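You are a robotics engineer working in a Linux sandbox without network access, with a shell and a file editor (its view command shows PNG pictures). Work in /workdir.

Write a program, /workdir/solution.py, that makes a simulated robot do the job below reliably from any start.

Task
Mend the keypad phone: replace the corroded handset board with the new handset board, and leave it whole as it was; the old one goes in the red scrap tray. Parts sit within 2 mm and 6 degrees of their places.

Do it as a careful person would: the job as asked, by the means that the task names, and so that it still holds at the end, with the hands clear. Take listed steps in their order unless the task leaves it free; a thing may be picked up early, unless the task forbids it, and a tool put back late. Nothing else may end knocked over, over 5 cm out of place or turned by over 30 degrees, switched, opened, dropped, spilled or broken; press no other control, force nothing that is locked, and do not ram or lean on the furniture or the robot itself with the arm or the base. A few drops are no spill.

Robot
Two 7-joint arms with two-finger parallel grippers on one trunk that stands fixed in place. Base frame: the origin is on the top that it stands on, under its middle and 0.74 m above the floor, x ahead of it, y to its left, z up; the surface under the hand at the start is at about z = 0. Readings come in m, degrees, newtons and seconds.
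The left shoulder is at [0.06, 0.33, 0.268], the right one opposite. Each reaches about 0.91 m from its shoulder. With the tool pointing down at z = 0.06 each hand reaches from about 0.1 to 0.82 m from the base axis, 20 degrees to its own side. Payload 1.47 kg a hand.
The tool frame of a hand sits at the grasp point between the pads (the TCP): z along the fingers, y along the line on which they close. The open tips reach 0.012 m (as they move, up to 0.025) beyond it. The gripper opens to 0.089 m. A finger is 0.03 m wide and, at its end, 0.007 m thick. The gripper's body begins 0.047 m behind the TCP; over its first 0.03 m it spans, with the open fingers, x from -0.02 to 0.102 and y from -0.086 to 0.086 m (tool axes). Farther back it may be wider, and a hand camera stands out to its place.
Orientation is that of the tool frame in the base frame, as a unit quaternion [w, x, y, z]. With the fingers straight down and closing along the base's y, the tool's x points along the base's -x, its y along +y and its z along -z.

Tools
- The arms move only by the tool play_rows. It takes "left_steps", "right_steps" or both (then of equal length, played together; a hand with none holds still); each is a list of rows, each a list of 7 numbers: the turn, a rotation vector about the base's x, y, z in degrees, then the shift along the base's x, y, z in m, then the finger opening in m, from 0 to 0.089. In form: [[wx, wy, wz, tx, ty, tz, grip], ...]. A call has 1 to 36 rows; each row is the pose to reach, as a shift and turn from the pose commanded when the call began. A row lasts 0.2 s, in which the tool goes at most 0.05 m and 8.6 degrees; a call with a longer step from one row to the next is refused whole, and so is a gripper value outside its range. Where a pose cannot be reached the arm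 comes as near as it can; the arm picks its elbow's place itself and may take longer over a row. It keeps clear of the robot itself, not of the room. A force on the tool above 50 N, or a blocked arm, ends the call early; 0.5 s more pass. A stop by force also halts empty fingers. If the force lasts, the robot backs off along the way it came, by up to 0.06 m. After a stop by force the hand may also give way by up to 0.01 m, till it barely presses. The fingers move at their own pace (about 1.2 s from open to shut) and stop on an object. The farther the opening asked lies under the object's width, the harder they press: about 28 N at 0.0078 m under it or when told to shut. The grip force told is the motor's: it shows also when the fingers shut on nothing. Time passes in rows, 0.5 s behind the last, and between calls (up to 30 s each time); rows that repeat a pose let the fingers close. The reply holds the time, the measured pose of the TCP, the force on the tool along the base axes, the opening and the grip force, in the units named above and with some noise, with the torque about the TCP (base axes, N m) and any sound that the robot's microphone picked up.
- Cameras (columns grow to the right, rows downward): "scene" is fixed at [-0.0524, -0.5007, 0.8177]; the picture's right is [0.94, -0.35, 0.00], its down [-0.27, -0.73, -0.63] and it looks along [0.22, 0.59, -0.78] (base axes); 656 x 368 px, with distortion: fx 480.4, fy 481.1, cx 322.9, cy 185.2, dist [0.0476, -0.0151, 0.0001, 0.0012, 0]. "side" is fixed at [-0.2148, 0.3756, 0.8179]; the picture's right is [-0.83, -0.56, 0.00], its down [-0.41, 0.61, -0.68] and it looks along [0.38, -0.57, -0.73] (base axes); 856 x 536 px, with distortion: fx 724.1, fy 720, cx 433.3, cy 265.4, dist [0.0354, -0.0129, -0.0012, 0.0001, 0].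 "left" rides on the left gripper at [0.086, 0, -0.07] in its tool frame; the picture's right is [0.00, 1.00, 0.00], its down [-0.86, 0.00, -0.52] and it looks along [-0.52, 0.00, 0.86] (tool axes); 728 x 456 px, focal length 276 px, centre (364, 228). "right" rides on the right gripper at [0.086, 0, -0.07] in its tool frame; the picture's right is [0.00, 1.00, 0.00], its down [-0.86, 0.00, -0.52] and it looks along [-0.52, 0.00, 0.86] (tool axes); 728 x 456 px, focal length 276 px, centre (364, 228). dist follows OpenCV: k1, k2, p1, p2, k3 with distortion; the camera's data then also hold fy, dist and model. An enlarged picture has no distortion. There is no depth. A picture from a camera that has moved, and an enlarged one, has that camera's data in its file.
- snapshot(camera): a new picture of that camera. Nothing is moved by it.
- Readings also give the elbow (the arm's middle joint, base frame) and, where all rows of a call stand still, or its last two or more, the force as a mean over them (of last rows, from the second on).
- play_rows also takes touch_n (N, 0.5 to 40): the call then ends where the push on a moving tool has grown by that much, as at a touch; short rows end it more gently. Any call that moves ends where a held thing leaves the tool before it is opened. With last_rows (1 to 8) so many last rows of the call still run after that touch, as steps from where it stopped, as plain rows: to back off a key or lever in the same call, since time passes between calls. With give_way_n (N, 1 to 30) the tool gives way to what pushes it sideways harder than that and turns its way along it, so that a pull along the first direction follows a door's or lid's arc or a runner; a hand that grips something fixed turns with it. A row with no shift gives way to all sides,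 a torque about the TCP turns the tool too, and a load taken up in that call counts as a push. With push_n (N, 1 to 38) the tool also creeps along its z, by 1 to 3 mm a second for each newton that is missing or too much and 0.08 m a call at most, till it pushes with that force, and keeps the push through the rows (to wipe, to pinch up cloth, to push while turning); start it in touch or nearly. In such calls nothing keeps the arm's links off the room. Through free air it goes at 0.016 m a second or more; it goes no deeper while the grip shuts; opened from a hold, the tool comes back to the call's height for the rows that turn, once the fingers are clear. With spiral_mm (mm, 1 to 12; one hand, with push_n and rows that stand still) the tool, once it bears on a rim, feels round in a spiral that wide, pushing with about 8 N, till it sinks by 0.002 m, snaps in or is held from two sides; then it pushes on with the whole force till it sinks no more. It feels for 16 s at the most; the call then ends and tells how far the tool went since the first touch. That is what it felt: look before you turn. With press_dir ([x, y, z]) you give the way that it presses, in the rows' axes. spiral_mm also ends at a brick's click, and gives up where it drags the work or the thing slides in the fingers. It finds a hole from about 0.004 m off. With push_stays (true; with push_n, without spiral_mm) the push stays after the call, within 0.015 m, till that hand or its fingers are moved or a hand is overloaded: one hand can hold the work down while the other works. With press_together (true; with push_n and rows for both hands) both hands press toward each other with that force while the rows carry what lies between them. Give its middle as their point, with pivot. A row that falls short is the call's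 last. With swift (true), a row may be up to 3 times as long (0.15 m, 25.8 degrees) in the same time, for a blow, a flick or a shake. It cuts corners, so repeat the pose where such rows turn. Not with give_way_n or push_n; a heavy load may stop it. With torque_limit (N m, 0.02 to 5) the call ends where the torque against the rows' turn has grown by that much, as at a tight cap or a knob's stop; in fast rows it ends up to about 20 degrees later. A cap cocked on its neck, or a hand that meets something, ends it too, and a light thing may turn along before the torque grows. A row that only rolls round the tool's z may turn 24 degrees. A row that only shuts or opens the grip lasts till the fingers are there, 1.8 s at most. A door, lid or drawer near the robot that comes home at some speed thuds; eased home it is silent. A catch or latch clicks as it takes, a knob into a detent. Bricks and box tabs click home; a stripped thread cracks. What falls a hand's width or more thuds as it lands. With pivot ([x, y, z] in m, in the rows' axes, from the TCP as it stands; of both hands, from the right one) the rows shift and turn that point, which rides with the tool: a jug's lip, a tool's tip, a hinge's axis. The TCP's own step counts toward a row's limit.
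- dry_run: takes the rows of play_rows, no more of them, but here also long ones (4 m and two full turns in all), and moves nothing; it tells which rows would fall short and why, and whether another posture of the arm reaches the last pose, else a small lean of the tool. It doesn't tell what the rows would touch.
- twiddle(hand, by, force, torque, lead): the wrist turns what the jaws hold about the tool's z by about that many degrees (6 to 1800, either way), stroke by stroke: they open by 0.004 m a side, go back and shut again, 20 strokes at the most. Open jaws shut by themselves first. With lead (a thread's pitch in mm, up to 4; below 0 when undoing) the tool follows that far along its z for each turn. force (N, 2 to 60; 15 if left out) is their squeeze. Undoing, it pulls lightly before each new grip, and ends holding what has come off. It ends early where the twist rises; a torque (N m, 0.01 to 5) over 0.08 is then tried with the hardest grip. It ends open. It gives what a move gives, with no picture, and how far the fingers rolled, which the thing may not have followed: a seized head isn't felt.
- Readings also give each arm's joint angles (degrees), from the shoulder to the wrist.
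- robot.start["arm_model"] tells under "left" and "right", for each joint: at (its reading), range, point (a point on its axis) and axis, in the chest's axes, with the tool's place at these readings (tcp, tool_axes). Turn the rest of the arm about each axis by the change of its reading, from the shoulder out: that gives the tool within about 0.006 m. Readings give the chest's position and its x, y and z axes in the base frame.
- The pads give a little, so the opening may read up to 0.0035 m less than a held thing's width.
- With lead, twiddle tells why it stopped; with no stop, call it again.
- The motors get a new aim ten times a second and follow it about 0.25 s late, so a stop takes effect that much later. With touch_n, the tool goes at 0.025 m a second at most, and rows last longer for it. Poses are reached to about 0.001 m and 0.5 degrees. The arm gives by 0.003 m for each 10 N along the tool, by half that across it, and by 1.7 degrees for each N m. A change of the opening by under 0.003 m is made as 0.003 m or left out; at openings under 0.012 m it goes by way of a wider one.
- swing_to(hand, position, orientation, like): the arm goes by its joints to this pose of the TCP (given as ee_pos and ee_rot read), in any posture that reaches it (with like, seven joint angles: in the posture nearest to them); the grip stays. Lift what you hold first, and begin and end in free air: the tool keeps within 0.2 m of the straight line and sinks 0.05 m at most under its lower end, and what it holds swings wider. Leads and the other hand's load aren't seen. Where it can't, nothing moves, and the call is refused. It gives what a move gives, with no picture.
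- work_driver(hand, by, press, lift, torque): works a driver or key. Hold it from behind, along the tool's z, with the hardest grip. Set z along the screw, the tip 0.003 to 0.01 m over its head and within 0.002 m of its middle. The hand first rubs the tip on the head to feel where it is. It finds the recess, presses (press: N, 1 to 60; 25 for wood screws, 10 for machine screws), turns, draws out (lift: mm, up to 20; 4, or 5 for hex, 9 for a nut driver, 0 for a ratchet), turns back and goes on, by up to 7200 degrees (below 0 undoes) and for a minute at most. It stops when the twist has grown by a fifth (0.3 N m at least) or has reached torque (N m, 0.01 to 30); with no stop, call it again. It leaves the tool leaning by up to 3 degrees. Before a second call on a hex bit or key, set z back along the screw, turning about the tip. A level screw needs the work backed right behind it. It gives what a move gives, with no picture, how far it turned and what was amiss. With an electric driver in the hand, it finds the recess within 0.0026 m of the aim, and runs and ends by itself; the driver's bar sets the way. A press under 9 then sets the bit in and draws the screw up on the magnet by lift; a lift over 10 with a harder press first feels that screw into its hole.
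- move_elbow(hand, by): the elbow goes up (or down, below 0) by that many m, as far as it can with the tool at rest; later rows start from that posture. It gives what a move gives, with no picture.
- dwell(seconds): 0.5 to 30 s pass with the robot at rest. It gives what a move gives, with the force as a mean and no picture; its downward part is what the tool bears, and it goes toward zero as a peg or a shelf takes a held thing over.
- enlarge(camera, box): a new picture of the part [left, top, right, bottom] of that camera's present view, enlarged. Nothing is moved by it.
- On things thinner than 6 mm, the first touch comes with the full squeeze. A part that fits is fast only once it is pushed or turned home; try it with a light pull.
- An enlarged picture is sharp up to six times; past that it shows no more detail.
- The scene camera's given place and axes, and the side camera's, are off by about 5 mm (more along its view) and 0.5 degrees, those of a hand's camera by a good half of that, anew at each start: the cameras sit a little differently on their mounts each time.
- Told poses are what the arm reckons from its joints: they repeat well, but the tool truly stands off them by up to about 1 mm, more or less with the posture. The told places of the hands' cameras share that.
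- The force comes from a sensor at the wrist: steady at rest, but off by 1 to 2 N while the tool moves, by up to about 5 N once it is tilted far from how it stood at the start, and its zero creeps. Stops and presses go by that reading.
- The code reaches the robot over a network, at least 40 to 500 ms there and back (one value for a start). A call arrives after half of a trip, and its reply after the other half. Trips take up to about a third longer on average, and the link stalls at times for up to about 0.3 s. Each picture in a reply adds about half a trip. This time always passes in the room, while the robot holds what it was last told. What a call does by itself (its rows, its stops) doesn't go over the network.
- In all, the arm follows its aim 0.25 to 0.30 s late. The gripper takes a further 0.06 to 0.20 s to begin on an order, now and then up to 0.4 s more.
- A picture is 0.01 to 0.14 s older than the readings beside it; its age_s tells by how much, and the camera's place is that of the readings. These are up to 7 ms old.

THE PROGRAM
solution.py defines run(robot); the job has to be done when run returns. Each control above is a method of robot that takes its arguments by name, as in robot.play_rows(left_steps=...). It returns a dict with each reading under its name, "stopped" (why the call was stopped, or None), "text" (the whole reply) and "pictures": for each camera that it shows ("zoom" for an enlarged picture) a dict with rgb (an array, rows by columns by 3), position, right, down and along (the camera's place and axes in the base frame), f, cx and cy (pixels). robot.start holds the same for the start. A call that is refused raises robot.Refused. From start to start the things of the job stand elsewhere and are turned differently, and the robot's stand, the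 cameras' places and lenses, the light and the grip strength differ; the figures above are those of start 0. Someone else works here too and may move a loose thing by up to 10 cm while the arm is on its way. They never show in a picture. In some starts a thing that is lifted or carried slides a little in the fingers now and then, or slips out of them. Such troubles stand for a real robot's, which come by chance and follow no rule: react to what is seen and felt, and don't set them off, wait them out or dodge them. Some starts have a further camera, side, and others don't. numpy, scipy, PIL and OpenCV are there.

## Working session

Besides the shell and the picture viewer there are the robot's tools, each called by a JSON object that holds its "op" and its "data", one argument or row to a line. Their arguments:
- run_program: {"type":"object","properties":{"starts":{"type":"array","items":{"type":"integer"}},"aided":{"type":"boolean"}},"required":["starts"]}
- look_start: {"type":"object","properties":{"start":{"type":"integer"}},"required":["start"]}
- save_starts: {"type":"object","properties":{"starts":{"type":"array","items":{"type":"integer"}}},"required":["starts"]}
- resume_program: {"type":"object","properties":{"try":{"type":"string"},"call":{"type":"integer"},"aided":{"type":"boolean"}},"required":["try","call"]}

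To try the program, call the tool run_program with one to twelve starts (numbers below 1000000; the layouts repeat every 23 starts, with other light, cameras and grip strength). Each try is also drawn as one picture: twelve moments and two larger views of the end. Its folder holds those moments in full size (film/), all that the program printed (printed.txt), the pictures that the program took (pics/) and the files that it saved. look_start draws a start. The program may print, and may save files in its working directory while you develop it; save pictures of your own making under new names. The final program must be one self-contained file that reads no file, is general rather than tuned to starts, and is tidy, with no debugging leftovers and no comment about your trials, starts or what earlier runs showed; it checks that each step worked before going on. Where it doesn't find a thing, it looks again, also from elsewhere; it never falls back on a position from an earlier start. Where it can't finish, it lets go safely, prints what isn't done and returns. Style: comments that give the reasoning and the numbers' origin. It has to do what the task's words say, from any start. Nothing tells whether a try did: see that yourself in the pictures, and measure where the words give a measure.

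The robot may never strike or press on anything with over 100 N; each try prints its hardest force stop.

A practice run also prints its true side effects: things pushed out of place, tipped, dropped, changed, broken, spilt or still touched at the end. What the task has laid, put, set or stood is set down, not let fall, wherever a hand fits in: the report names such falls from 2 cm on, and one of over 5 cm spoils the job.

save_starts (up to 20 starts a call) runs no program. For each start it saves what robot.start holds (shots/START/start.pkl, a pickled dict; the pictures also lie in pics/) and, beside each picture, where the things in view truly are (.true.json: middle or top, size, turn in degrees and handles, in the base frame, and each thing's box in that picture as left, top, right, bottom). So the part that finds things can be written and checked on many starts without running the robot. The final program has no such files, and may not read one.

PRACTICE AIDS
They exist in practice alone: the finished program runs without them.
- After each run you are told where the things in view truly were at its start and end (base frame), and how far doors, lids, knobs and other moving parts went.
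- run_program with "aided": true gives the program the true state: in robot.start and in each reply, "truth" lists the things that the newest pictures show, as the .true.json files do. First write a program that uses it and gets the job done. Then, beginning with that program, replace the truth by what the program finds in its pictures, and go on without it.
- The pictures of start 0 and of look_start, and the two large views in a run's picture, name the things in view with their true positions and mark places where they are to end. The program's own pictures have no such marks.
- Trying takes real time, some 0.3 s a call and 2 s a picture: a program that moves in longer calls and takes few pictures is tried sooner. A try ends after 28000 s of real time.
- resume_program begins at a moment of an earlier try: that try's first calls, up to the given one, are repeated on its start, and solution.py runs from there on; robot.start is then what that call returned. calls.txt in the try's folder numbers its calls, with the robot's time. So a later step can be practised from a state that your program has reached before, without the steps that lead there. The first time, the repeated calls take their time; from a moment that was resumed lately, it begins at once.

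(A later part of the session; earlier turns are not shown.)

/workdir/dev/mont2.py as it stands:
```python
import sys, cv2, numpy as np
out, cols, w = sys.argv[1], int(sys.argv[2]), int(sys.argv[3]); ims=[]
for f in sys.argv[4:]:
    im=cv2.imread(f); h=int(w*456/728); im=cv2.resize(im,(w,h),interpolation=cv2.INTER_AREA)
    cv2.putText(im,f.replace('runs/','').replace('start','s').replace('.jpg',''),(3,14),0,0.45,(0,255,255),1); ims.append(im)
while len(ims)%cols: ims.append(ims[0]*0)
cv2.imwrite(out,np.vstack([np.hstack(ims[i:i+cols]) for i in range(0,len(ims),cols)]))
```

```bash
cd /workdir; cat dev/p3_things.py
```

```text
# --------------------------------------------------------------------------------- things
# Sizes are those of the parts themselves, measured on close pictures and with the jaws.

DOWN = pose(roll=180)  # the tool pointing down, its camera on the side of +x
PAD = 15               # half the width of a finger


def tip_reach(opening):
    """How far the fingertips stand beyond the TCP: they swing on links 55 mm long."""
    return np.sqrt(55 ** 2 - (opening / 2 - 9) ** 2) - 30.05


@dataclass(eq=False)
class Thing:
    """Something that stands on the mat."""
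    name: str
    features: list
    grain: float          # step of the search for it, under half its telling features' size
    alike_ends: bool = False
    face: object = None   # the tint of most of its face, where others have a like outline

    lean = 0.3            # by which a fit may doubt that it lies as guessed

    def __post_init__(self):
        self.probes = np.concatenate(self.features)

    def attitudes(self, guess):
        """The ways it may lie there. The tray's floor is 6 mm high and the rest's top 7 mm."""
        yield pose(*guess[:2, 3], 6.5, yaw=heading(guess))


@dataclass
class Grip:
    """A way to take a part. Its heights are those of the open fingers' lowest corner."""
    width: float         # of the part there
    play: float          # how much wider the jaws open to take it or let it go
    depth: float         # height over the part's underside to go down to
    limit: float         # greatest height that holds; the fingertips are rounded
    corner: float = PAD  # place of the lowest corner, from the part's middle
    pitch: float = 0     # lean of the fingers, which lifts their other corner
    turn: float = 0      # of the fingers about the part's z

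    def tool(self, height):
        """The tool's pose in the part's frame."""
        return (pose(yaw=self.turn) @ pose(self.corner, 0, height, pitch=self.pitch) @ DOWN
                @ pose(-np.copysign(PAD, self.pitch), 0, -tip_reach(self.width + self.play)))


@dataclass(eq=False)
class Part(Thing):
    grip: Grip = None   # the proper one, which fits into the phone
    spares: tuple = ()  # further grips of its own
    length: float = 0
    height: float = 0
    hover: float = 6    # height over its seat at which it clears its neighbours
    slack: tuple = (2, 1.2)  # how far aside of its seat and above it a touch means that it is in
    soft: bool = False
    lean = 3.0

    def attitudes(self, guess):
        """A part that has slid or fallen may lean any way; a fit makes up the rest."""
        yield guess
        for lean, way in product((4, 9, 18, 30, 42), np.radians(range(0, 360, 45))):
            yield guess @ pose(pitch=lean * np.cos(way), roll=lean * np.sin(way))

    def makeshifts(self):
        """Grips for a part that has fallen among other things, the squarest first.

        Most use just one corner of each finger, which finds room nearly anywhere.
        """
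        yield from self.spares
        for turn in (0, 90, 30, -30, 60, -60):
            cos, sin = np.abs(pose(yaw=turn)[:2, 0])
            along = self.length * cos + self.grip.width * sin
            across = self.length * sin + self.grip.width * cos
            for share, pitch in product((0, 0.35, -0.35), (12, -12, 30, -30)):
                if across < 80:
                    yield replace(self.grip, width=across, play=4.5, corner=share * along,
                                  pitch=pitch, turn=turn, limit=max(self.grip.limit, 0.8))


# The cover's sides are flush with the shell's, so the pads keep just above the joint. The
# keys stand 8 mm over that joint. Off the phone, the bar between its windows gives a hold, too.
COVER = Part("front cover", [
    patch(0, 0, 7, 114, 48, RED, wall=7),
    patch(23.5, 0, 7, 34.8, 32, -RED, wall=-1),
    patch(-27, 0, 7, 42, 34, -RED, wall=-1),
], grain=2, grip=Grip(48, 6, 2, 2.5), length=114, height=7, hover=11, slack=(2, 2.6),
    spares=[Grip(12, 8, 2, 4.5, turn=turn) for turn in (90, -90)])

# The keypad's base lies between fences, so it is taken by its keys, with the fingertips
# standing on the base's rim (37 mm wide, 3 mm high).
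KEYPAD = Part("keypad", [
    patch(16.6, 11.3, 7, 6.4, 10, GREEN, wall=2),
    patch(16.6, -11.3, 7, 6.4, 10, RED, wall=2),
    *(patch(x, y, 7, 4.4, 2.9, DARK) for x in (8.2, -0.15, -8.6) for y in (0.1, -11.3)),
    patch(-17, 0.1, 7, 4.4, 2.9, DARK),
], grain=1.2, grip=Grip(32.8, 3.2, 2.4, 5), length=40.5, height=7, soft=True)

# The gap between the display's fences (1.5 mm high) is hardly wider than a finger: leaning
# by 7 degrees puts one corner down in the gap and the other over the fence.
DISPLAY = Part("display", [
    patch(2.85, 0, 4, 34.5, 32.55, DARK),
    patch(-18.8, 0, 4, 5.1, 21.6, AMBER),
], grain=1.5, grip=Grip(36, 3.5, -0.2, 1.6, corner=10, pitch=7), length=43, height=4)

# In the phone, the fingertips stand on the capsule's fence. So a touch does not tell whether
# it is in, and it has to come down within its play of 0.6 mm.
CAPSULE = Part("receiver capsule", [
    patch(0, 0, 4, 6, 14, AMBER),
    *(patch(x, y, 4, 0.9, 0.9, DARK) for x in (-1.2, 1.2) for y in (-5, -3, -1, 1, 3, 5)),
], grain=0.45, alike_ends=True, grip=Grip(14, 6, 0.3, 2.6), length=6, height=4, slack=(0.6, 2.7))

# A board is 1 mm thick and can be reached only through a notch in each side of the shell,
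# 3.8 mm deep and just a finger wide: leaning by 12 degrees lets one corner in. On a bare top
# its edges give no hold, but its fences do.
BOARD = dict(grip=Grip(42, 3.5, -2.3, -0.6, corner=11, pitch=12), length=108, height=2.5,
             slack=(2, 2.6))
OLD_BOARD = Part("corroded board", [
    patch(0, 0, 1, 108, 42, OLIVE, wall=1),
], grain=2, alike_ends=True, face=RED, **BOARD)
NEW_BOARD = Part("new board", [
    patch(0, 0, 1, 108, 42, GREEN, wall=1),
    patch(10.8, -1.05, 1, 8.64, 18.9, LIGHT),
    patch(25.92, 3.15, 1, 12.96, 14.7, -GREEN),
    *(patch(x, y, 1, 4.65, 4.65, LIGHT) for x in (-44, -36, -28, -20, -10) for y in (-12, 0, 12)),
], grain=2, face=-RED, **BOARD)

# The frames of the tray and of the rest lie on the surface that takes things.
TRAY = Thing("red scrap tray", [patch(0, 0, 21, 149, 84.4, RED, wall=20)], 4, alike_ends=True,
             face=SCARLET)
TRAY_END = Thing("tray's end", [TRAY.probes[TRAY.probes["at"][:, 0] > 15]], 4)  # past the fingers
REST = Thing("cream rest", [patch(0, 0, 0, 200, 160, AMBER, wall=5)], 4, alike_ends=True)

# Places on the rest, a finger's room apart and clear of its pedestals and of the left arm's foot.
PARKING = {COVER: pose(32, 53), KEYPAD: pose(-23, -6), DISPLAY: pose(64, -4), CAPSULE: pose(21, 0)}

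# Where the parts lie on a board, whose frame is also that of the cover over it.
ON_BOARD = {CAPSULE: pose(49, 0, 1), DISPLAY: pose(20.9, 0, 1), KEYPAD: pose(-26.8, 0, 1)}


def finger_edges(opening):
    """The outline of the fingers as the hand's camera sees it, in the tool's frame."""
    half, tip = opening / 2, tip_reach(opening)
    return np.concatenate([probes for s in (1, -1) for probes in (
        edge((16, s * (half + 7), tip - 4), (16, s * (half + 7), tip - 17), (0, s, 0), DARK, 7),
        edge((15, s * (half + 3), tip - 1), (15, s * (half + 6), tip - 1), (0.71, 0, 0.71), DARK, 7),
        edge((10, s * half, tip - 1), (-10, s * half, tip - 1), (0, -s, 0), DARK, 7),
        edge((-15, s * half, tip - 7), (-15, s * half, tip - 23), (0, -s, 0), DARK, 7))])


def bounds(probes, frame, margin):
    """The corners of a box round probes, with a margin on all sides."""
    low, high = probes["at"].min(0) - margin, probes["at"].max(0) + margin
    return carry(frame, [(x, y, z) for x in (low[0], high[0]) for y in (low[1], high[1])
                         for z in (low[2] + margin, high[2] - margin)])


def misfit(part, place, goal):
    """How far any point of a part lies aside of its goal, and how far above it."""
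    if part.alike_ends:
        place = facing(place, heading(goal))
    off = carry(place, part.probes["at"]) - carry(goal, part.probes["at"])
    return norm(off[:, :2], axis=1).max(), off[:, 2].max()


def lies_at(part, place, goal, aside, above):
    return bool(np.all(np.less(misfit(part, place, goal), (aside, above))))
```

```bash
cd /workdir; cat dev/p4_hand.py
```

```text
# ---------------------------------------------------------------------------------- a hand

MOUNT = pose(86.2, 0, -70.3, pitch=-31.13) @ pose(yaw=90)  # the camera in the tool's frame
MIDDLE = pose(245, 0, 0)  # of the mat that both hands reach, where a search begins
TRAVEL = 66     # TCP height at which fingers and load clear the keys, the highest thing at 34
SURVEY = 190    # TCP height from which one picture covers most of the mat
OVERHEAD = 350  # TCP height that clears the leaflet (265 mm), also where a swing sags
NARROW = 16     # opening at which the fingers' links stand upright, so a push does not spread them
ACROSS = [66, -20, 0, 145, 0, 55, 66]  # joint angles of either arm reaching across, elbow up
FITS = 0.65     # share of a thing's probes that have to agree; look-alikes stay below it
BODY = [(102, 0, -47), (0, 86, -47), (0, -86, -47)]  # where the gripper stands out the most


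def clear(tool):
    """A pose of the tool, raised if need be to the height for travelling."""
    return raised(tool, max(0, TRAVEL - tool[2, 3]))


class Hand:
    def __init__(self, robot, side, places):
        self.robot, self.side = robot, side
        self.places = places  # where each thing was last seen or let go; both hands share it
        self.outward = 1 if side == "left" else -1
        self.inward = -70 * self.outward  # the tool's heading in the middle of the wrist's range
        self.read(robot.start)
        self.opening = self.spread = 89  # as asked now, and as it was before the last grip
        self.lens = robot.start["pictures"][side]
        self.mount, self.mount_error, self.calibrated = MOUNT, np.eye(4), False
        self.held = self.hold = None  # the part in the jaws and its pose in the tool's frame

    # ---- moving

    def read(self, reply):
        w, x, y, z = reply[f"{self.side}_ee_rot"]
        self.tool = pose(*np.multiply(reply[f"{self.side}_ee_pos"], 1000))
        self.tool[:3, :3] = Rotation.from_quat([x, y, z, w]).as_matrix()
        self.width = 1000 * reply[f"{self.side}_grip_width"]
        self.squeeze = reply[f"{self.side}_finger_force"]
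        self.told = reply["text"]

    def play(self, poses, touch=None):
        """Pass through poses, a row each. Tells whether a touch ended it.

        Rows count from the last reading, so an error in one call never adds to the next.
        """
        rows = [[*turn_between(self.tool, p), *shift_between(self.tool, p) / 1000,
                 self.opening / 1000] for p in poses]
        options = {"touch_n": touch} if touch else {}
        reply = self.robot.play_rows(**{f"{self.side}_steps": np.array(rows).tolist()}, **options)
        self.read(reply)
        if self.held and not self.holds():
            raise Mishap(f"the {self.held.name} slipped out of the fingers")
        if reply["stopped"] and not touch:
            raise Mishap(f"the {self.side} hand was stopped: {reply['stopped']}")
        return bool(reply["stopped"])

    def move(self, *targets, stride=30.0, touch=None):
        """Go through poses in straight lines, resting a row at each so as to cut no corner."""
        poses = [self.tool]
        for target in targets:
            start = poses[-1]
            shift, turn = shift_between(start, target), turn_between(start, target)
            count = int(max(norm(shift) / stride, norm(turn) / 7)) + 1
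            poses += [moved(start, shift * k, turn * k) for k in np.arange(1, count + 1) / count]
            poses.append(target)
        for first in range(1, len(poses), 36):
            if self.play(poses[first:first + 36], touch):
                return True
            if not touch and norm(shift_between(self.tool, poses[first:first + 36][-1])) > 8:
                raise Mishap(f"the {self.side} hand cannot reach there")
        return False

    def creep(self, *targets):
        """Move slowly among the things on the mat, ready to stop at one."""
        if self.move(*targets, stride=4, touch=5):
            raise Mishap(f"something is in the {self.side} hand's way")

    def travel(self, target):
        """Go to a pose over the top of all things on the mat, and warily down among them."""
        if norm(shift_between(self.tool, target)[:2]) > 3 or target[2, 3] > TRAVEL - 1:
            way = [clear(self.tool), clear(target)]
            # The wrist turns by 170 degrees to either side of its inward heading, not round.
            inward = pose(*way[0][:3, 3], yaw=self.inward) @ DOWN
            if np.ptp([heading(inv(inward) @ tool) for tool in way]) > 170:
                way.insert(1, inward)
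            self.move(*way, stride=25 if self.held else 35)
        if target[2, 3] < TRAVEL - 1:
            self.creep(target)

    def settle(self, target):
        """Come to within 0.35 mm and 0.3 degrees of a pose.

        The arm ignores steps under a millimetre and ends each longer one about half a
        millimetre off, so it hops aside and comes back until its reading is right. It makes
        up for half of the error only, since the other half is chance.
        """
        for n in range(10):
            shift, turn = shift_between(self.tool, target), turn_between(self.tool, target)
            if np.abs(shift[:2]).max() < 0.35 and abs(turn[2]) < 0.3 and abs(shift[2]) < 1:
                return
            aside = moved(target, (6 * np.cos(2.4 * n), 6 * np.sin(2.4 * n), 1.5), (0, 0, 2))
            self.creep(aside, moved(self.tool, shift / 2, turn / 2))

    def lower(self, target):
        """Go down toward a pose till a touch; short rows keep the overshoot under a newton."""
        return self.move(target, stride=0.6, touch=1.5)

    def set_jaws(self, opening):
        self.opening = opening
        self.play([self.tool] * 3)

    def holds(self):
        return self.squeeze > 5 and self.width > 3  # jaws shut on nothing squeeze, too

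    def swing(self, target):
        x, y, z, w = Rotation.from_matrix(target[:3, :3]).as_quat().tolist()
        self.read(self.robot.swing_to(hand=self.side, position=(target[:3, 3] / 1000).tolist(),
                                      orientation=[w, x, y, z], like=ACROSS))

    def park(self):
        """Go up and out to the arm's own side, where the other arm has the whole mat."""
        self.move(raised(self.tool, max(0, OVERHEAD - self.tool[2, 3])), stride=40)
        self.swing(pose(330, 520 * self.outward, OVERHEAD, yaw=90 * self.outward) @ DOWN)

    def enter(self):
        self.swing(pose(230, 0, OVERHEAD) @ DOWN)
        if not self.calibrated:
            self.calibrate()

    # ---- looking

    def view(self, points=None):
        """A picture enlarged round points in space, or else the camera's whole view."""
        size = np.array(self.lens["rgb"].shape[1::-1])
        middle, share = size / 2, 1
        if points is not None:
            local = carry(inv(self.tool @ self.mount @ self.mount_error), points)
            pixels = self.lens["f"] * local[:, :2] / np.maximum(local[:, 2:], 1)
            share = np.clip((np.ptp(pixels, axis=0) / size).max(), 1 / 6, 1)  # sharp to six times
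            middle = (pixels.min(0) + pixels.max(0)) / 2 + (self.lens["cx"], self.lens["cy"])
        corner = np.clip(middle - share * size / 2, 0, (1 - share) * size)
        box = np.rint([*corner, *corner + share * size]).astype(int).tolist()
        view = View(self.robot.enlarge(camera=self.side, box=box)["pictures"]["zoom"],
                    self.mount_error)
        self.tool = view.told @ inv(self.mount)
        return view

    def vantages(self, near):
        """Poses for a wide look round a place, clear of the arms' feet and the leaflet."""
        for x, y in ((-10, 0), (-80, -110), (-80, 110), (50, -110), (50, 110)):
            yield pose(np.clip(near[0, 3] + x, 150, 280), np.clip(near[1, 3] + y, -210, 210),
                       SURVEY) @ DOWN

    def overlook(self, vantage):
        self.opening = NARROW  # so that the fingers hide little
        self.travel(vantage)

    def calibrate(self):
        """Find how the camera really sits on its mount, from where it sees the fingers."""
        self.opening = 50  # all of both fingers' outline shows
        for vantage in self.vantages(MIDDLE):
            self.travel(vantage)
            self.set_jaws(self.opening)
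            probes, tool = finger_edges(self.width), self.tool
            view = self.view(bounds(probes, tool, 8))
            # The mount is off by up to about 6 mm, but by only 0.3 degrees.
            seen, quality = max((view.fit(probes, tool @ pose(z=z), 3.4, lean=0.3, swing=0.3)
                                 for z in (-4, 0, 4)), key=itemgetter(1))
            if quality > 0.85:
                self.mount = inv(tool) @ view.told
                self.mount_error = inv(view.told) @ tool @ inv(seen) @ view.told
                self.calibrated = True
                return
        raise Stuck(f"the {self.side} camera does not show its fingers clearly")

    def look(self, thing, guess, span=10, swing=15, expected=True):
        """The thing's pose, if it shows near a guess from where the hand is now.

        Fingers and glare may hide half of it, so less will do just where it is expected.
        """
        probes = thing.probes.copy()
        if thing is self.held and thing.soft and self.width < thing.grip.width:
            probes["at"][:, 1] *= self.width / thing.grip.width  # else it would seem farther off
        view = self.view(bounds(probes, guess, span + 3))
        fits = []
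        fit = partial(view.fit, probes, grain=thing.grain, lean=thing.lean)
        for frame in thing.attitudes(guess):
            fits += map(fit, [frame, *view.candidates(probes, frame, span, swing, thing.grain, 3)])
            seen, quality = max(fits, key=itemgetter(1))
            if quality > FITS + 0.1:
                break
            fits.append(fit(seen))
        if thing.face is not None and view.share(probes, seen, thing.face) < 0.5:
            return None
        expected = expected and misfit(thing, seen, guess)[0] < 2.5 and tilt(inv(guess) @ seen) < 5
        return seen if quality >= (0.4 if expected else FITS) else None

    def inspect(self, thing, guess):
        """Go over a thing and measure it from there."""
        for _ in range(2):
            if isinstance(thing, Part):
                self.opening = thing.grip.width + thing.grip.play
                self.travel(clear(level(guess) @ thing.grip.tool(thing.height + 8)))
            else:
                self.overlook(next(self.vantages(guess)))
            seen = self.look(thing, guess)
            if seen is None or norm(shift_between(guess, seen)) < 5:
                break
            guess = seen
        return seen

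    def sightings(self, thing):
        """Likely poses of a thing: its last place, then what shows in wide views round it."""
        if thing in self.places:
            yield self.places[thing]
        grain = max(thing.grain, 1.4)  # a pixel of the wide view is about 1.2 mm
        for vantage in self.vantages(self.places.get(thing, MIDDLE)):
            self.overlook(vantage)
            view = self.view()
            # Things lie on the mat or a rest (2 to 14 mm high) or on the phone (26 mm).
            starts = [start for height in (7, 22) for start in view.candidates(
                thing.probes, pose(*vantage[:2, 3], height), 220, 180, grain, 6)]
            fits = [view.fit(thing.probes, start, grain) for start in starts]
            for guess, quality in sorted(fits, key=itemgetter(1), reverse=True)[:4]:
                if quality > 0.4:
                    self.overlook(next(self.vantages(guess)))
                    seen = self.look(thing, guess, span=25, swing=180, expected=False)
                    if seen is not None:
                        yield facing(seen, self.inward * 2 / 3) if thing.alike_ends else seen

    def find(self, thing):
        """A thing's pose as it is now. The hand ends over it."""
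        for guess in self.sightings(thing):
            seen = self.inspect(thing, guess)
            if seen is not None:
                self.places[thing] = seen if isinstance(thing, Part) else level(seen)
                return self.places[thing]
        raise Stuck(f"the {thing.name} is nowhere to be seen")

    # ---- handling

    def measure_hold(self):
        """See where the held part sits in the fingers now, as it may slide. Tells if it shows."""
        seen = self.look(self.held, self.tool @ self.hold, swing=35)
        if seen is not None:
            self.hold = inv(self.tool) @ seen
        return seen is not None

    def clasp(self, part, place, grip):
        """Bring the fingers down on both sides of a part and shut them."""
        over, target = (place @ grip.tool(height) for height in (part.height + 3, grip.depth))
        self.opening = self.spread = grip.width + grip.play
        self.travel(over)
        self.settle(over)
        touched = self.lower(target)
        if touched and grip.depth + place[:3, 2] @ shift_between(target, self.tool) > grip.limit:
            raise Mishap(f"the fingers do not get down round the {part.name}")
        seen = self.look(part, place)
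        if seen is None or misfit(part, seen, place)[0] > 2:
            raise Mishap(f"the {part.name} does not show between the fingers")
        self.set_jaws(max(grip.width - 8, 0))  # the full grip
        widths = np.array([grip.width, part.grip.width, part.length])  # a part may turn square
        if not self.holds() or np.abs(self.width - widths).min() > 3:
            raise Mishap(f"the jaws shut to {self.width:.1f} mm, not on the {part.name}")

    def pick(self, part, grips):
        """Take a part that has just been found by the first grip that holds, and lift it clear."""
        found = self.places[part]
        for grip in grips:
            place = self.places[part]
            if misfit(part, place, level(place))[1] < 1.5:  # so little that the jaws right it
                place = level(place)
            if carry(place @ grip.tool(0), BODY)[:, 2].min() < 30:  # it could strike the phone
                continue
            try:
                self.clasp(part, place, grip)
                break
            except Mishap as mishap:
                print(f"Trying another grip: {mishap}.")
                self.release()
                if not lies_at(part, self.find(part), found, 3, 3):
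                    raise Mishap(f"the {part.name} has moved") from mishap
        else:
            raise Stuck(f"no grip takes the {part.name}")
        self.held, self.hold = part, inv(self.tool) @ place
        if self.move(raised(self.tool, 6), stride=1, touch=20):
            raise Mishap(f"the {part.name} does not come free")
        lifted = clear(self.tool)
        self.move(lifted, clear(level(lifted @ self.hold) @ inv(self.hold)), stride=10)
        self.measure_hold()

    def bring_over(self, goal):
        self.travel(clear(goal @ inv(self.hold)))
        self.measure_hold()

    def touch_down(self, goal):
        """Lower the held part onto whatever surface lies at a place, by feel."""
        self.travel(raised(goal, 12) @ inv(self.hold))
        if not self.lower(raised(self.tool, -20)):
            raise Mishap(f"there is nothing under the {self.held.name} to put it on")

    def seat(self, goal):
        """Bring the held part over its seat, line it up and lower it in."""
        part, over = self.held, raised(goal, self.held.hover)
        self.bring_over(goal)
        for _ in range(4):
            self.travel(over @ inv(self.hold))
            self.settle(over @ inv(self.hold))
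            if not self.measure_hold() or misfit(part, self.tool @ self.hold, over)[0] > 0.7:
                continue
            self.lower(raised(goal, -2) @ inv(self.hold))
            if lies_at(part, self.tool @ self.hold, goal, *part.slack):
                return
            self.move(raised(self.tool, part.hover), stride=2)
            self.measure_hold()
        raise Mishap(f"the {part.name} does not go into its seat")

    def release(self):
        """Open just enough to free the part, and rise."""
        if self.held:
            self.places[self.held], self.held = self.tool @ self.hold, None
        self.set_jaws(self.spread)
        self.move(raised(self.tool, 8), clear(raised(self.tool, 8)), stride=4)

    def let_go(self):
        """After a mishap: set down what is still held, open and rise."""
        if self.held and self.holds():
            with suppress(Mishap):
                self.lower(raised(self.tool, 20 - self.tool[2, 3]))
        self.release()

    def press(self, spot, force):
        """Push with the fingertips on a spot. Tells whether something was heard to snap."""
        self.opening = NARROW
        self.travel(raised(spot, 4) @ DOWN @ pose(z=-tip_reach(self.opening)))
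        if not self.lower(raised(self.tool, -7)):
            raise Mishap("there is nothing there to press on")
        give = 0.7 * force  # arm and vice give by about 0.5 mm a newton
        self.move(raised(self.tool, -give), stride=give / 30, touch=force)
        snapped = "heard" in self.told
        self.play([raised(self.tool, share * (give + 5)) for share in (0.3, 0.6, 1, 1)])
        return snapped
```

```bash
cd /workdir; cat dev/p5_task.py
```

```text
# --------------------------------------------------------------------------------- the job
# Each step first looks whether its aim is reached, and acts if not. It is repeated until the
# look says so: that checks each action, and mends what has slipped or been moved meanwhile.

TRIES = 8  # of one step


class Repair:
    def __init__(self, robot):
        self.places, self.seats = {}, {}
        self.left, self.right = (Hand(robot, side, self.places) for side in ("left", "right"))
        self.hand = None  # the one at work

    def steps(self):
        """What is to be done, by which hand, and how."""
        return [
            *((f"take off the {part.name}", self.right, partial(self.lay_aside, part))
              for part in (COVER, KEYPAD, DISPLAY, CAPSULE)),
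            ("scrap the corroded board", self.left, self.scrap),
            ("fit the new board", self.left, partial(self.fit, NEW_BOARD)),
            *((f"put back the {part.name}", self.right, partial(self.fit, part))
              for part in (CAPSULE, DISPLAY, KEYPAD)),
            ("click the front cover on", self.right, self.close),
        ]

    def change_to(self, hand):
        """Only one arm has room over the mat."""
        if hand is not self.hand:
            for idle in [self.hand] if self.hand else [self.left, self.right]:
                idle.park()
            self.hand = hand
            hand.enter()

    def persist(self, step):
        for _ in range(TRIES):
            try:
                if step():
                    return
            except Mishap as mishap:
                print(f"Trying again: {mishap}.")
                self.hand.let_go()
        raise Stuck("several tries did not do it")

    def find_seat(self, part, likely, doubt):
        """Find a part that is to come off. If it is still in place, that shows its seat best."""
        self.places.setdefault(part, likely)
        place = facing(self.hand.find(part), heading(likely))
        self.seats.setdefault(part, place if lies_at(part, place, likely, doubt, doubt) else likely)

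    def take(self, part):
        """Pick up a part that has just been found; among the fences only its own grip is safe."""
        seated = lies_at(part, self.places[part], self.seats[part], 1.5, 1.6)
        self.hand.pick(part, [part.grip] * TRIES if seated else [part.grip, *part.makeshifts()])

    def lay_aside(self, part):
        hand = self.hand
        goal = hand.find(REST) @ PARKING[part]
        if part is COVER:
            self.seats.setdefault(COVER, hand.find(COVER))
        else:
            self.find_seat(part, self.seats[COVER] @ ON_BOARD[part], 1.2)
        if lies_at(part, self.places[part], goal, 10, 12) and tilt(self.places[part]) < 5:
            return True
        self.take(part)
        hand.bring_over(goal)
        hand.touch_down(goal)
        hand.release()
        return False

    def scrap(self):
        hand = self.hand
        tray = hand.find(TRAY)
        self.find_seat(OLD_BOARD, self.seats[COVER], 6)  # the two arms may differ by 3 mm
        self.seats[NEW_BOARD] = self.seats[OLD_BOARD]
        # Outside the tray it would be over 60 mm aside, and on its rim 21 mm above.
        if lies_at(OLD_BOARD, self.places[OLD_BOARD], tray, 40, 15):
            return True
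        self.take(OLD_BOARD)
        hand.bring_over(tray)
        tray = hand.look(TRAY_END, tray, expected=False)
        if tray is not None:
            hand.touch_down(level(tray))
            tray = hand.look(TRAY_END, tray, expected=False)
        if tray is None:
            # The search needs a free view, and the phone is where the board is easiest to take.
            print("The tray has been moved; the board waits in the phone.")
            hand.seat(self.seats[OLD_BOARD])
        hand.release()
        return False

    def put_in(self, part):
        self.take(part)
        self.hand.seat(self.seats[part])
        self.hand.release()

    def fit(self, part):
        if lies_at(part, self.hand.find(part), self.seats[part], 1.5, 1):  # a fence is 1.5 high
            return True
        if part in ON_BOARD:
            # The board has some play in the shell, and its fences go with it.
            board = self.hand.inspect(NEW_BOARD, self.places[NEW_BOARD])
            if board is not None:  # else parts hide too much of it
                seat = level(board) @ ON_BOARD[part]
                self.seats[part] = raised(seat, shift_between(seat, self.seats[part])[2])
            self.hand.find(part)
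        self.put_in(part)
        return False

    def close(self):
        """Lay the cover on, where it stands 1.3 mm high on its catches, and press it home."""
        hand, seat = self.hand, self.seats[COVER]
        place = hand.find(COVER)
        if lies_at(COVER, place, seat, 1.5, 2.4):
            for force in (24, 30, 36):
                # The fingers bear on the bar between the windows, ahead of the keys.
                snapped = hand.press(place @ pose(12, 0, COVER.height), force)
                place = hand.find(COVER)
                if lies_at(COVER, place, seat, 1.5, 0.9 if snapped else 0.5):
                    return True
        if norm(shift_between(place, seat)) < 80:
            # It lies askew, or something under it is amiss.
            self.persist(partial(self.lay_aside, COVER))
        for part in ON_BOARD:  # a last look at what it will hide
            self.persist(partial(self.fit, part))
        hand.find(COVER)
        self.put_in(COVER)
        return False


def run(robot):
    repair = Repair(robot)
    steps = repair.steps()
    try:
        while steps:
            _, hand, step = steps[0]
            repair.change_to(hand)
            repair.persist(step)
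            steps.pop(0)
    except (Stuck, Mishap, robot.Refused) as trouble:
        print(f"Stopped: {trouble}. Not done: {'; '.join(step[0] for step in steps)}.")
    if repair.hand:
        with suppress(Mishap, robot.Refused):
            repair.hand.let_go()
            repair.hand.park()
```

```bash
cd /workdir; ls runs/030_start34 runs/030_start34/film; ls runs/030_start34/*.jpg | tail -30; cat runs/030_start34/printed.txt; cat runs/030_start35/printed.txt; cat dev/dbg.py dev/drop.py dev/res.py dev/cl.sh dev/mk.sh
```

```text
runs/030_start34:
calls.txt
film
film.png
log.txt
pics
printed.txt
solution.py
v008.jpg
v008.pkl
v010.jpg
v010.pkl
v012.jpg
v012.pkl
v014.jpg
v014.pkl
v016.jpg
v016.pkl
v018.jpg
v018.pkl
v020.jpg
v020.pkl
v026.jpg
v026.pkl
v030.jpg
v030.pkl
v032.jpg
v032.pkl
v038.jpg
v038.pkl
v040.jpg
v040.pkl
v042.jpg
v042.pkl
v044.jpg
v044.pkl
v051.jpg
v051.pkl
v055.jpg
v055.pkl
v057.jpg
v057.pkl
v063.jpg
v063.pkl
v065.jpg
v065.pkl
v067.jpg
v067.pkl
v069.jpg
v069.pkl
v072.jpg
v072.pkl
v076.jpg
v076.pkl
v078.jpg
v078.pkl
v084.jpg
v084.pkl
v086.jpg
v086.pkl
v088.jpg
v088.pkl
v090.jpg
v090.pkl
v097.jpg
v097.pkl
v101.jpg
v101.pkl
v106.jpg
v106.pkl
v108.jpg
v108.pkl
v110.jpg
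v110.pkl
v112.jpg
v112.pkl
v114.jpg
v114.pkl
v116.jpg
v116.pkl
v118.jpg
v118.pkl
v120.jpg
v120.pkl
v122.jpg
v122.pkl
v124.jpg
v124.pkl
v126.jpg
v126.pkl
v128.jpg
v128.pkl
v130.jpg
v130.pkl
v132.jpg
v132.pkl
v134.jpg
v134.pkl
v136.jpg
v136.pkl
v138.jpg
v138.pkl
v140.jpg
v140.pkl
v142.jpg
v142.pkl
v144.jpg
v144.pkl
v146.jpg
v146.pkl
v148.jpg
v148.pkl
v150.jpg
v150.pkl
v152.jpg
v152.pkl
v154.jpg
v154.pkl
v156.jpg
v156.pkl
v158.jpg
v158.pkl

runs/030_start34/film:
00_0s.png
01_27s.png
02_45s.png
03_72s.png
04_98s.png
05_116s.png
06_148s.png
07_182s.png
08_230s.png
09_304s.png
10_376s.png
11_468s.png
runs/030_start34/v090.jpg
runs/030_start34/v097.jpg
runs/030_start34/v101.jpg
runs/030_start34/v106.jpg
runs/030_start34/v108.jpg
runs/030_start34/v110.jpg
runs/030_start34/v112.jpg
runs/030_start34/v114.jpg
runs/030_start34/v116.jpg
runs/030_start34/v118.jpg
runs/030_start34/v120.jpg
runs/030_start34/v122.jpg
runs/030_start34/v124.jpg
runs/030_start34/v126.jpg
runs/030_start34/v128.jpg
runs/030_start34/v130.jpg
runs/030_start34/v132.jpg
runs/030_start34/v134.jpg
runs/030_start34/v136.jpg
runs/030_start34/v138.jpg
runs/030_start34/v140.jpg
runs/030_start34/v142.jpg
runs/030_start34/v144.jpg
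runs/030_start34/v146.jpg
runs/030_start34/v148.jpg
runs/030_start34/v150.jpg
runs/030_start34/v152.jpg
runs/030_start34/v154.jpg
runs/030_start34/v156.jpg
runs/030_start34/v158.jpg
Trying again: the receiver capsule slipped out of the fingers.
Stopped: the receiver capsule is nowhere to be seen. Not done: take off the receiver capsule; scrap the corroded board; fit the new board; put back the receiver capsule; put back the display; put back the keypad; click the front cover on.
Trying again: the receiver capsule slipped out of the fingers.
Stopped: the receiver capsule is nowhere to be seen. Not done: take off the receiver capsule; scrap the corroded board; fit the new board; put back the receiver capsule; put back the display; put back the keypad; click the front cover on.

# ======================= development only
import pickle, traceback
_log = open("log.txt", "w"); _n = [0]; _clock = [0]
def log(*a): _log.write(" ".join(str(x) for x in a) + "\n"); _log.flush()
def un(T):
    if T is None: return "None"
    a = Rotation.from_matrix(T[:3, :3]).as_euler("ZYX", degrees=True)
    return "(%.2f %.2f %.2f|%.2f %.2f %.2f)" % (*T[:3, 3], *a)
def _fmt(a):
    if isinstance(a, Grip): return "G(t%d c%.0f p%d w%.0f)" % (a.turn, a.corner, a.pitch, a.width)
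    return a.name if isinstance(a, Thing) else un(a) if isinstance(a, np.ndarray) and a.shape == (4, 4) else ("%.2f" % a if isinstance(a, float) else str(a))
_print = print
def print(*a): _print(*a); log("PRINT", *a)
_read = Hand.read
def read(self, reply):
    _read(self, reply); _clock[0] = reply["clock"]; s = self.side
    _n[0] += reply is not self.robot.start
    extra = [l for l in reply["text"].split("\n") if not l.startswith(("left_", "right_", "clock", "chest", "stopped")) and "joints allow" not in l and l.strip()]
    self.F = reply[s + "_contact_force"]; self.J = reply[s + "_joint angles"]
    log("      #%d t%.0f" % (_n[0], reply["clock"]), s[0], un(self.tool @ DOWN), "F", self.F, "w%.1f" % self.width, self.squeeze, (reply.get("stopped") or "")[:90], *(extra if reply is not self.robot.start else []))
Hand.read = read
_init = View.__init__
def init(self, picture, e):
    _init(self, picture, e); _n[0] += 1; self.n = _n[0]; self.best = []; View.last = self
    name = "v%03d" % _n[0]
    cv2.imwrite(name + ".jpg", picture["rgb"][:, :, ::-1], [1, 95])
    pickle.dump(({k: v for k, v in picture.items() if k != "rgb"}, e), open(name + ".pkl", "wb"))
View.__init__ = init
_fit = View.fit
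def fit(self, *a, **k):
    r = _fit(self, *a, **k); self.best.append(round(float(r[1]), 2)); return r
View.fit = fit
def _wrap(name):
    f = getattr(Hand, name)
    def g(self, *a, **k):
        if name not in ("look", "measure_hold"): log("  " if name in ("settle", "lower", "inspect") else "", ">", name, *map(_fmt, a), k or "")
        r = f(self, *a, **k)
        if name == "look": log("    look v%03d" % View.last.n, a[0].name, un(r), "q", max(View.last.best), len(View.last.best))
        if name == "measure_hold": log("    grip", un(inv(self.hold) @ DOWN))
        if name == "calibrate": log("    cal v%03d" % View.last.n, un(self.mount_error), un(self.mount), View.last.best)
        if name == "swing": log("    J", self.J)
        return r
    setattr(Hand, name, g)
for _name in "look measure_hold calibrate find clasp seat touch_down bring_over release settle lower let_go swing press".split(): _wrap(_name)
_misfit = misfit
def misfit(*a):
    r = _misfit(*a); log("    misfit %.2f %.2f" % r); return r
_run = run
def run(robot):
    try: _run(robot)
    except Exception: log(traceback.format_exc()); _print(traceback.format_exc()[-400:])
    log("END", _clock[0])

# ======================= development only: let parts go in mid-carry, to see how they land
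import os, time
_rng = [None]; _drops = {}; _shot = [0]
_bring = Hand.bring_over
def bring_over(self, goal):
    part = self.held
    target = clear(goal @ inv(self.hold))
    dist = norm(shift_between(self.tool, target))
    if dist > 40 and _drops.get(part, 0) < NDROP:
        _drops[part] = _drops.get(part, 0) + 1
        start = self.tool; shift, turn = shift_between(start, target), turn_between(start, target)
        count = int(max(dist / 25, norm(turn) / 7)) + 1
        k = _rng[0].integers(0, max(1, int(count * 0.7)))
        ph = _rng[0].uniform(0, 1)
        rows = [[*(turn * min(1, (i + ph) / count)), *(shift * min(1, (i + ph) / count) / 1000), (self.width + 12 if i >= k else self.opening) / 1000] for i in range(min(count, k + 5))]
        self.read(self.robot.play_rows(**{f"{self.side}_steps": np.array(rows).tolist()}))
        at = moved(start, shift * min(1, (k + 1) / count))
        self.held = None; self.opening = 89
        log("DROP", part.name, un(at))
        back = self.tool
        self.travel(pose(np.clip(at[0, 3] - 10, 150, 280), at[1, 3], 140) @ DOWN)
        v = self.view(carry(pose(*at[:2, 3], 10), [(x, y, 0) for x in (-60, 60) for y in (-70, 70)]))
        _shot[0] += 1
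        cv2.imwrite("drop%02d_%s.jpg" % (_shot[0], part.name.split()[-1]), v.rgb[:, :, ::-1].astype(np.uint8))
        self.travel(back)
        self.places[part] = self.tool @ self.hold
        raise Mishap(f"the {part.name} was let go on purpose")
    return _bring(self, goal)
Hand.bring_over = bring_over
def run(robot):
    _rng[0] = np.random.default_rng(int(robot.start["pictures"]["scene"]["rgb"].sum()) % 100000)
    repair = Repair(robot)
    for name, hand, step in repair.steps()[:NSTEP]:
        try:
            repair.change_to(hand); repair.persist(step); log("RESULT ok", name)
        except (Stuck, Mishap, robot.Refused) as t:
            print("RESULT FAIL", name, t)
            try: repair.hand.let_go()
            except Exception: pass
        except Exception:
            log(traceback.format_exc()); _print(traceback.format_exc()[-400:]); break
    log("END", _clock[0])
NDROP, NSTEP = 1, 6
_print = lambda *a: None
import builtins
def print(*a):
    log("PRINT", *a)
    if "RESULT" in a[0]: builtins.print(*a)

def resumed(robot, side, cal):
    import re
    robot.start['pictures'] = {s: robot.snapshot(camera=s)['pictures'][s] for s in (side,)}
    o = robot.dwell(seconds=0.5); robot.start.update({k: v for k, v in o.items() if k != 'pictures'})
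    h = Hand(robot, side, {})
    a, b = [[float(x) for x in re.split(r"[ |]", g)] for g in re.findall(r"\(([^)]*)\)", cal)]
    h.mount_error, h.mount, h.calibrated = pose(*a), pose(*b), True
    h.opening = h.width
    return h
#!/bin/bash
# cl.sh run from-pattern lines : compact log
f=/workdir/runs/$1/log.txt; n=$(grep -n -E "$2" $f | sed -n "${4:-1}p" | cut -d: -f1)
tail -n +$n $f | grep -v "> settle\|> release\|> let_go\|> bring_over\|> lower" | awk '/^ *#/ && !/stopped in/ {last=$0; next} /^ *#/ {print; last=""; next} {if (last!="" && ENVIRON["ALL"]) print last; last=""; print}' | sed -e 's/^ *//' -e 's/stopped in row \([0-9]*\) ([a-z ]*): the force on the tool changed.*/T\1/' -e 's/receiver //' -e 's/^look v/v/' -e 's/^misfit/m/' -e 's/Trying another grip: //' -e 's/\([0-9]\.[0-9]\)[0-9]/\1/g' | head -${3:-40} | cut -c1-${W:-120} | paste -sd' ' | sed -e 's/ \(v[0-9]\{3\}\|>\|#\|PRINT\)/\n\1/g'
#!/bin/bash
cd /workdir/dev; cat p1_geometry.py p2_vision.py p3_things.py p4_hand.py p5_task.py "$@" > /workdir/solution.py; python3 -c "import ast;ast.parse(open('/workdir/solution.py').read())"
```

```bash
cd /workdir; W=140 dev/cl.sh 030_start34 "clasp receiver" 30 1; echo; grep -n "#10[0-9] \|#9[0-9] " runs/030_start34/log.txt | cut -c1-220; echo;  W=140 dev/cl.sh 030_start35 "clasp receiver" 20 1; python3 dev/mont2.py /tmp/m.png 2 700 runs/030_start34/v106.jpg runs/030_start34/v108.jpg runs/030_start34/v110.jpg runs/030_start35/v108.jpg; ls runs/030_start35/v1[01]*.jpg
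```

```text
> clasp capsule (239.5 0.2 27.3|-0.3 0.0 0.0) G(t0 c15 p0 w14) 
#96 t191 r (239.7 0.6 54.2|-0.3 0.0 -0.0) F [0.0, -0.4, 0.8] w20.0 0.1 T11 m 0.2 0.2
v097 capsule (239.3 0.0 27.6|-0.3 0.2 0.1) q 0.9 4 m 0.2 0.2 m 0.2 0.2
v101 capsule (238.9 -0.3 39.4|-0.3 0.3 0.2) q 0.9 4 grip (-0.1 0.1 26.6|-0.0 -0.4 -0.2)
#102 t201 r (207.5 186.0 65.2|-0.3 -0.2 -0.3) F [0.2, -0.6, 0.1] w6.7 0.1 stopped in row 11 (right hand): the held thing left the tool; the 
PRINT Trying again: the capsule slipped out of the fingers.
> find cream rest  m 0.2 0.1
v106 cream rest (185.8 185.4 6.8|-0.1 -0.1 0.0) q 1.0 2
> find capsule  m 8.3 5.6
v108 capsule None q 0.4 205
v112 capsule None q 0.3 205
v114 capsule None q 0.3 205
v116 capsule None q 0.3 205
v118 capsule None q 0.3 205
v122 capsule None q 0.2 205
v124 capsule None q 0.2 205
v126 capsule None q 0.3 205
v128 capsule None q 0.3 205
v132 capsule None q 0.3 205
v134 capsule None q 0.3 205
v136 capsule None q 0.3 205
v138 capsule None q 0.3 205
v142 capsule None q 0.2 205
v144 capsule None q 0.2 205

186:      #91 t180 r (240.00 -0.20 59.20|-0.23 -0.11 0.11) F [0.1, -0.4, 0.3] w20.0 0.0 
188:      #92 t182 r (240.20 0.20 59.20|-0.11 -0.00 -0.34) F [0.1, -0.2, 0.2] w20.0 0.1 
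189:      #93 t184 r (239.10 0.70 58.70|-0.46 0.11 -0.12) F [0.0, -0.2, 0.2] w20.0 0.0 
190:      #94 t186 r (240.00 0.60 59.30|-0.34 -0.11 0.00) F [0.1, -0.4, 0.2] w20.0 0.0 
191:      #95 t188 r (239.50 0.40 59.40|-0.34 -0.11 0.00) F [0.2, -0.3, 0.2] w20.0 0.1 
193:      #96 t191 r (239.70 0.60 54.20|-0.34 0.00 -0.00) F [0.0, -0.4, 0.8] w20.0 0.1 stopped in row 11 (right hand): the force on the tool changed by as much as was asked; the
197:      #98 t193 r (239.70 0.60 54.10|-0.34 0.00 -0.00) F [0.1, -0.4, 0.3] w14.0 18.0 
198:      #99 t195 r (239.40 0.00 59.80|-0.34 0.00 -0.00) F [0.0, -0.4, 0.2] w14.0 18.4 
199:      #100 t197 r (239.20 -0.30 65.90|-0.34 0.00 -0.00) F [0.1, -0.4, 0.2] w14.0 18.5 
204:      #102 t201 r (207.50 186.00 65.20|-0.34 -0.23 -0.34) F [0.2, -0.6, 0.1] w6.7 0.1 stopped in row 11 (right hand): the held thing left the tool; the commanded pose is now th
208:      #103 t202 r (207.50 185.80 65.40|-0.23 -0.23 -0.34) F [0.3, -0.3, 0.3] w19.5 0.0 
209:      #104 t204 r (207.40 185.90 73.40|-0.23 -0.23 -0.34) F [0.0, -0.3, 0.2] w19.5 0.2 
211:      #105 t207 r (175.70 185.60 190.70|-0.23 -0.00 -0.11) F [0.0, -0.4, 0.1] w15.5 0.0 
215:      #107 t210 r (208.00 186.00 74.50|-0.11 0.00 -0.00) F [0.3, -0.5, 0.0] w19.5 0.0 
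218:      #109 t215 r (197.60 185.90 190.30|-0.11 0.00 -0.00) F [0.0, -0.4, 0.0] w15.5 0.1 

> clasp capsule (238.3 -0.4 26.4|0.0 0.0 0.0) G(t0 c15 p0 w14) 
#87 t175 r (238.3 -0.6 53.2|-0.1 -0.1 0.0) F [0.1, 0.1, 0.2] w20.0 0.1 T10 m 0.2 -0.0
v088 capsule (238.5 -0.2 26.3|0.0 0.2 -0.1) q 1.0 4 m 0.2 -0.0 m 0.3 0.0
v092 capsule (238.8 -0.1 39.0|0.0 -0.0 0.0) q 0.9 4 grip (-0.0 0.0 26.9|-0.0 -0.0 0.0)
#93 t184 r (217.5 115.1 66.2|-0.1 -0.1 -0.1) F [0.2, 0.1, 0.0] w6.8 0.1 stopped in row 8 (right hand): the held thing left the tool; the com
PRINT Trying again: the capsule slipped out of the fingers.
> find cream rest  m 0.3 0.6
v097 cream rest (183.2 184.0 5.6|0.0 0.3 0.0) q 1.0 2
> find capsule  m 12.3 5.1
v099 capsule None q 0.2 205
v103 capsule None q 0.3 205
v105 capsule None q 0.3 205
v107 capsule None q 0.3 205
v109 capsule None q 0.3 205
runs/030_start35/v101.jpg
runs/030_start35/v103.jpg
runs/030_start35/v105.jpg
runs/030_start35/v107.jpg
runs/030_start35/v109.jpg
runs/030_start35/v111.jpg
runs/030_start35/v113.jpg
runs/030_start35/v115.jpg
runs/030_start35/v117.jpg
runs/030_start35/v119.jpg[ WARN:0@0.016] global loadsave.cpp:275 findDecoder imread_('runs/030_start35/v108.jpg'): can't open/read file: check file path/integrity
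Traceback (most recent call last):
  File "/workdir/dev/mont2.py", line 4, in <module>
    im=cv2.imread(f); h=int(w*456/728); im=cv2.resize(im,(w,h),interpolation=cv2.INTER_AREA)
                                           ~~~~~~~~~~^^^^^^^^^^^^^^^^^^^^^^^^^^^^^^^^^^^^^^^
cv2.error: OpenCV(4.12.0) /io/opencv/modules/imgproc/src/resize.cpp:4208: error: (-215:Assertion failed) !ssize.empty() in function 'resize'
```

View /tmp/m.png

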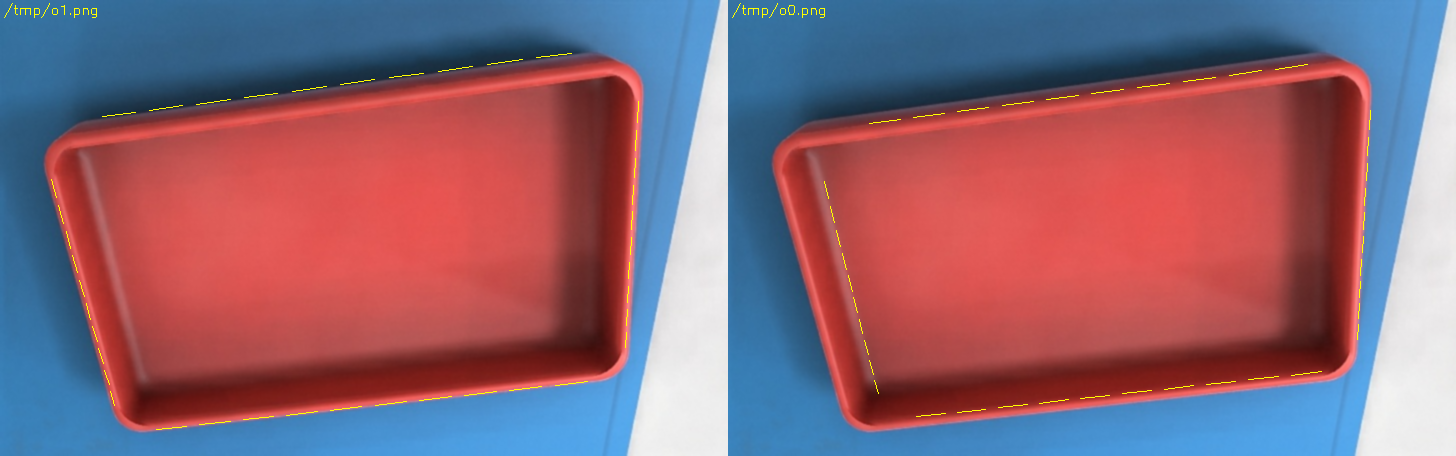

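```bash
cd /workdir; python3 dev/mont2.py /tmp/m.png 2 700 runs/030_start34/v106.jpg runs/030_start34/v108.jpg runs/030_start35/v101.jpg runs/030_start35/v103.jpg
```

```text
(no output)
```

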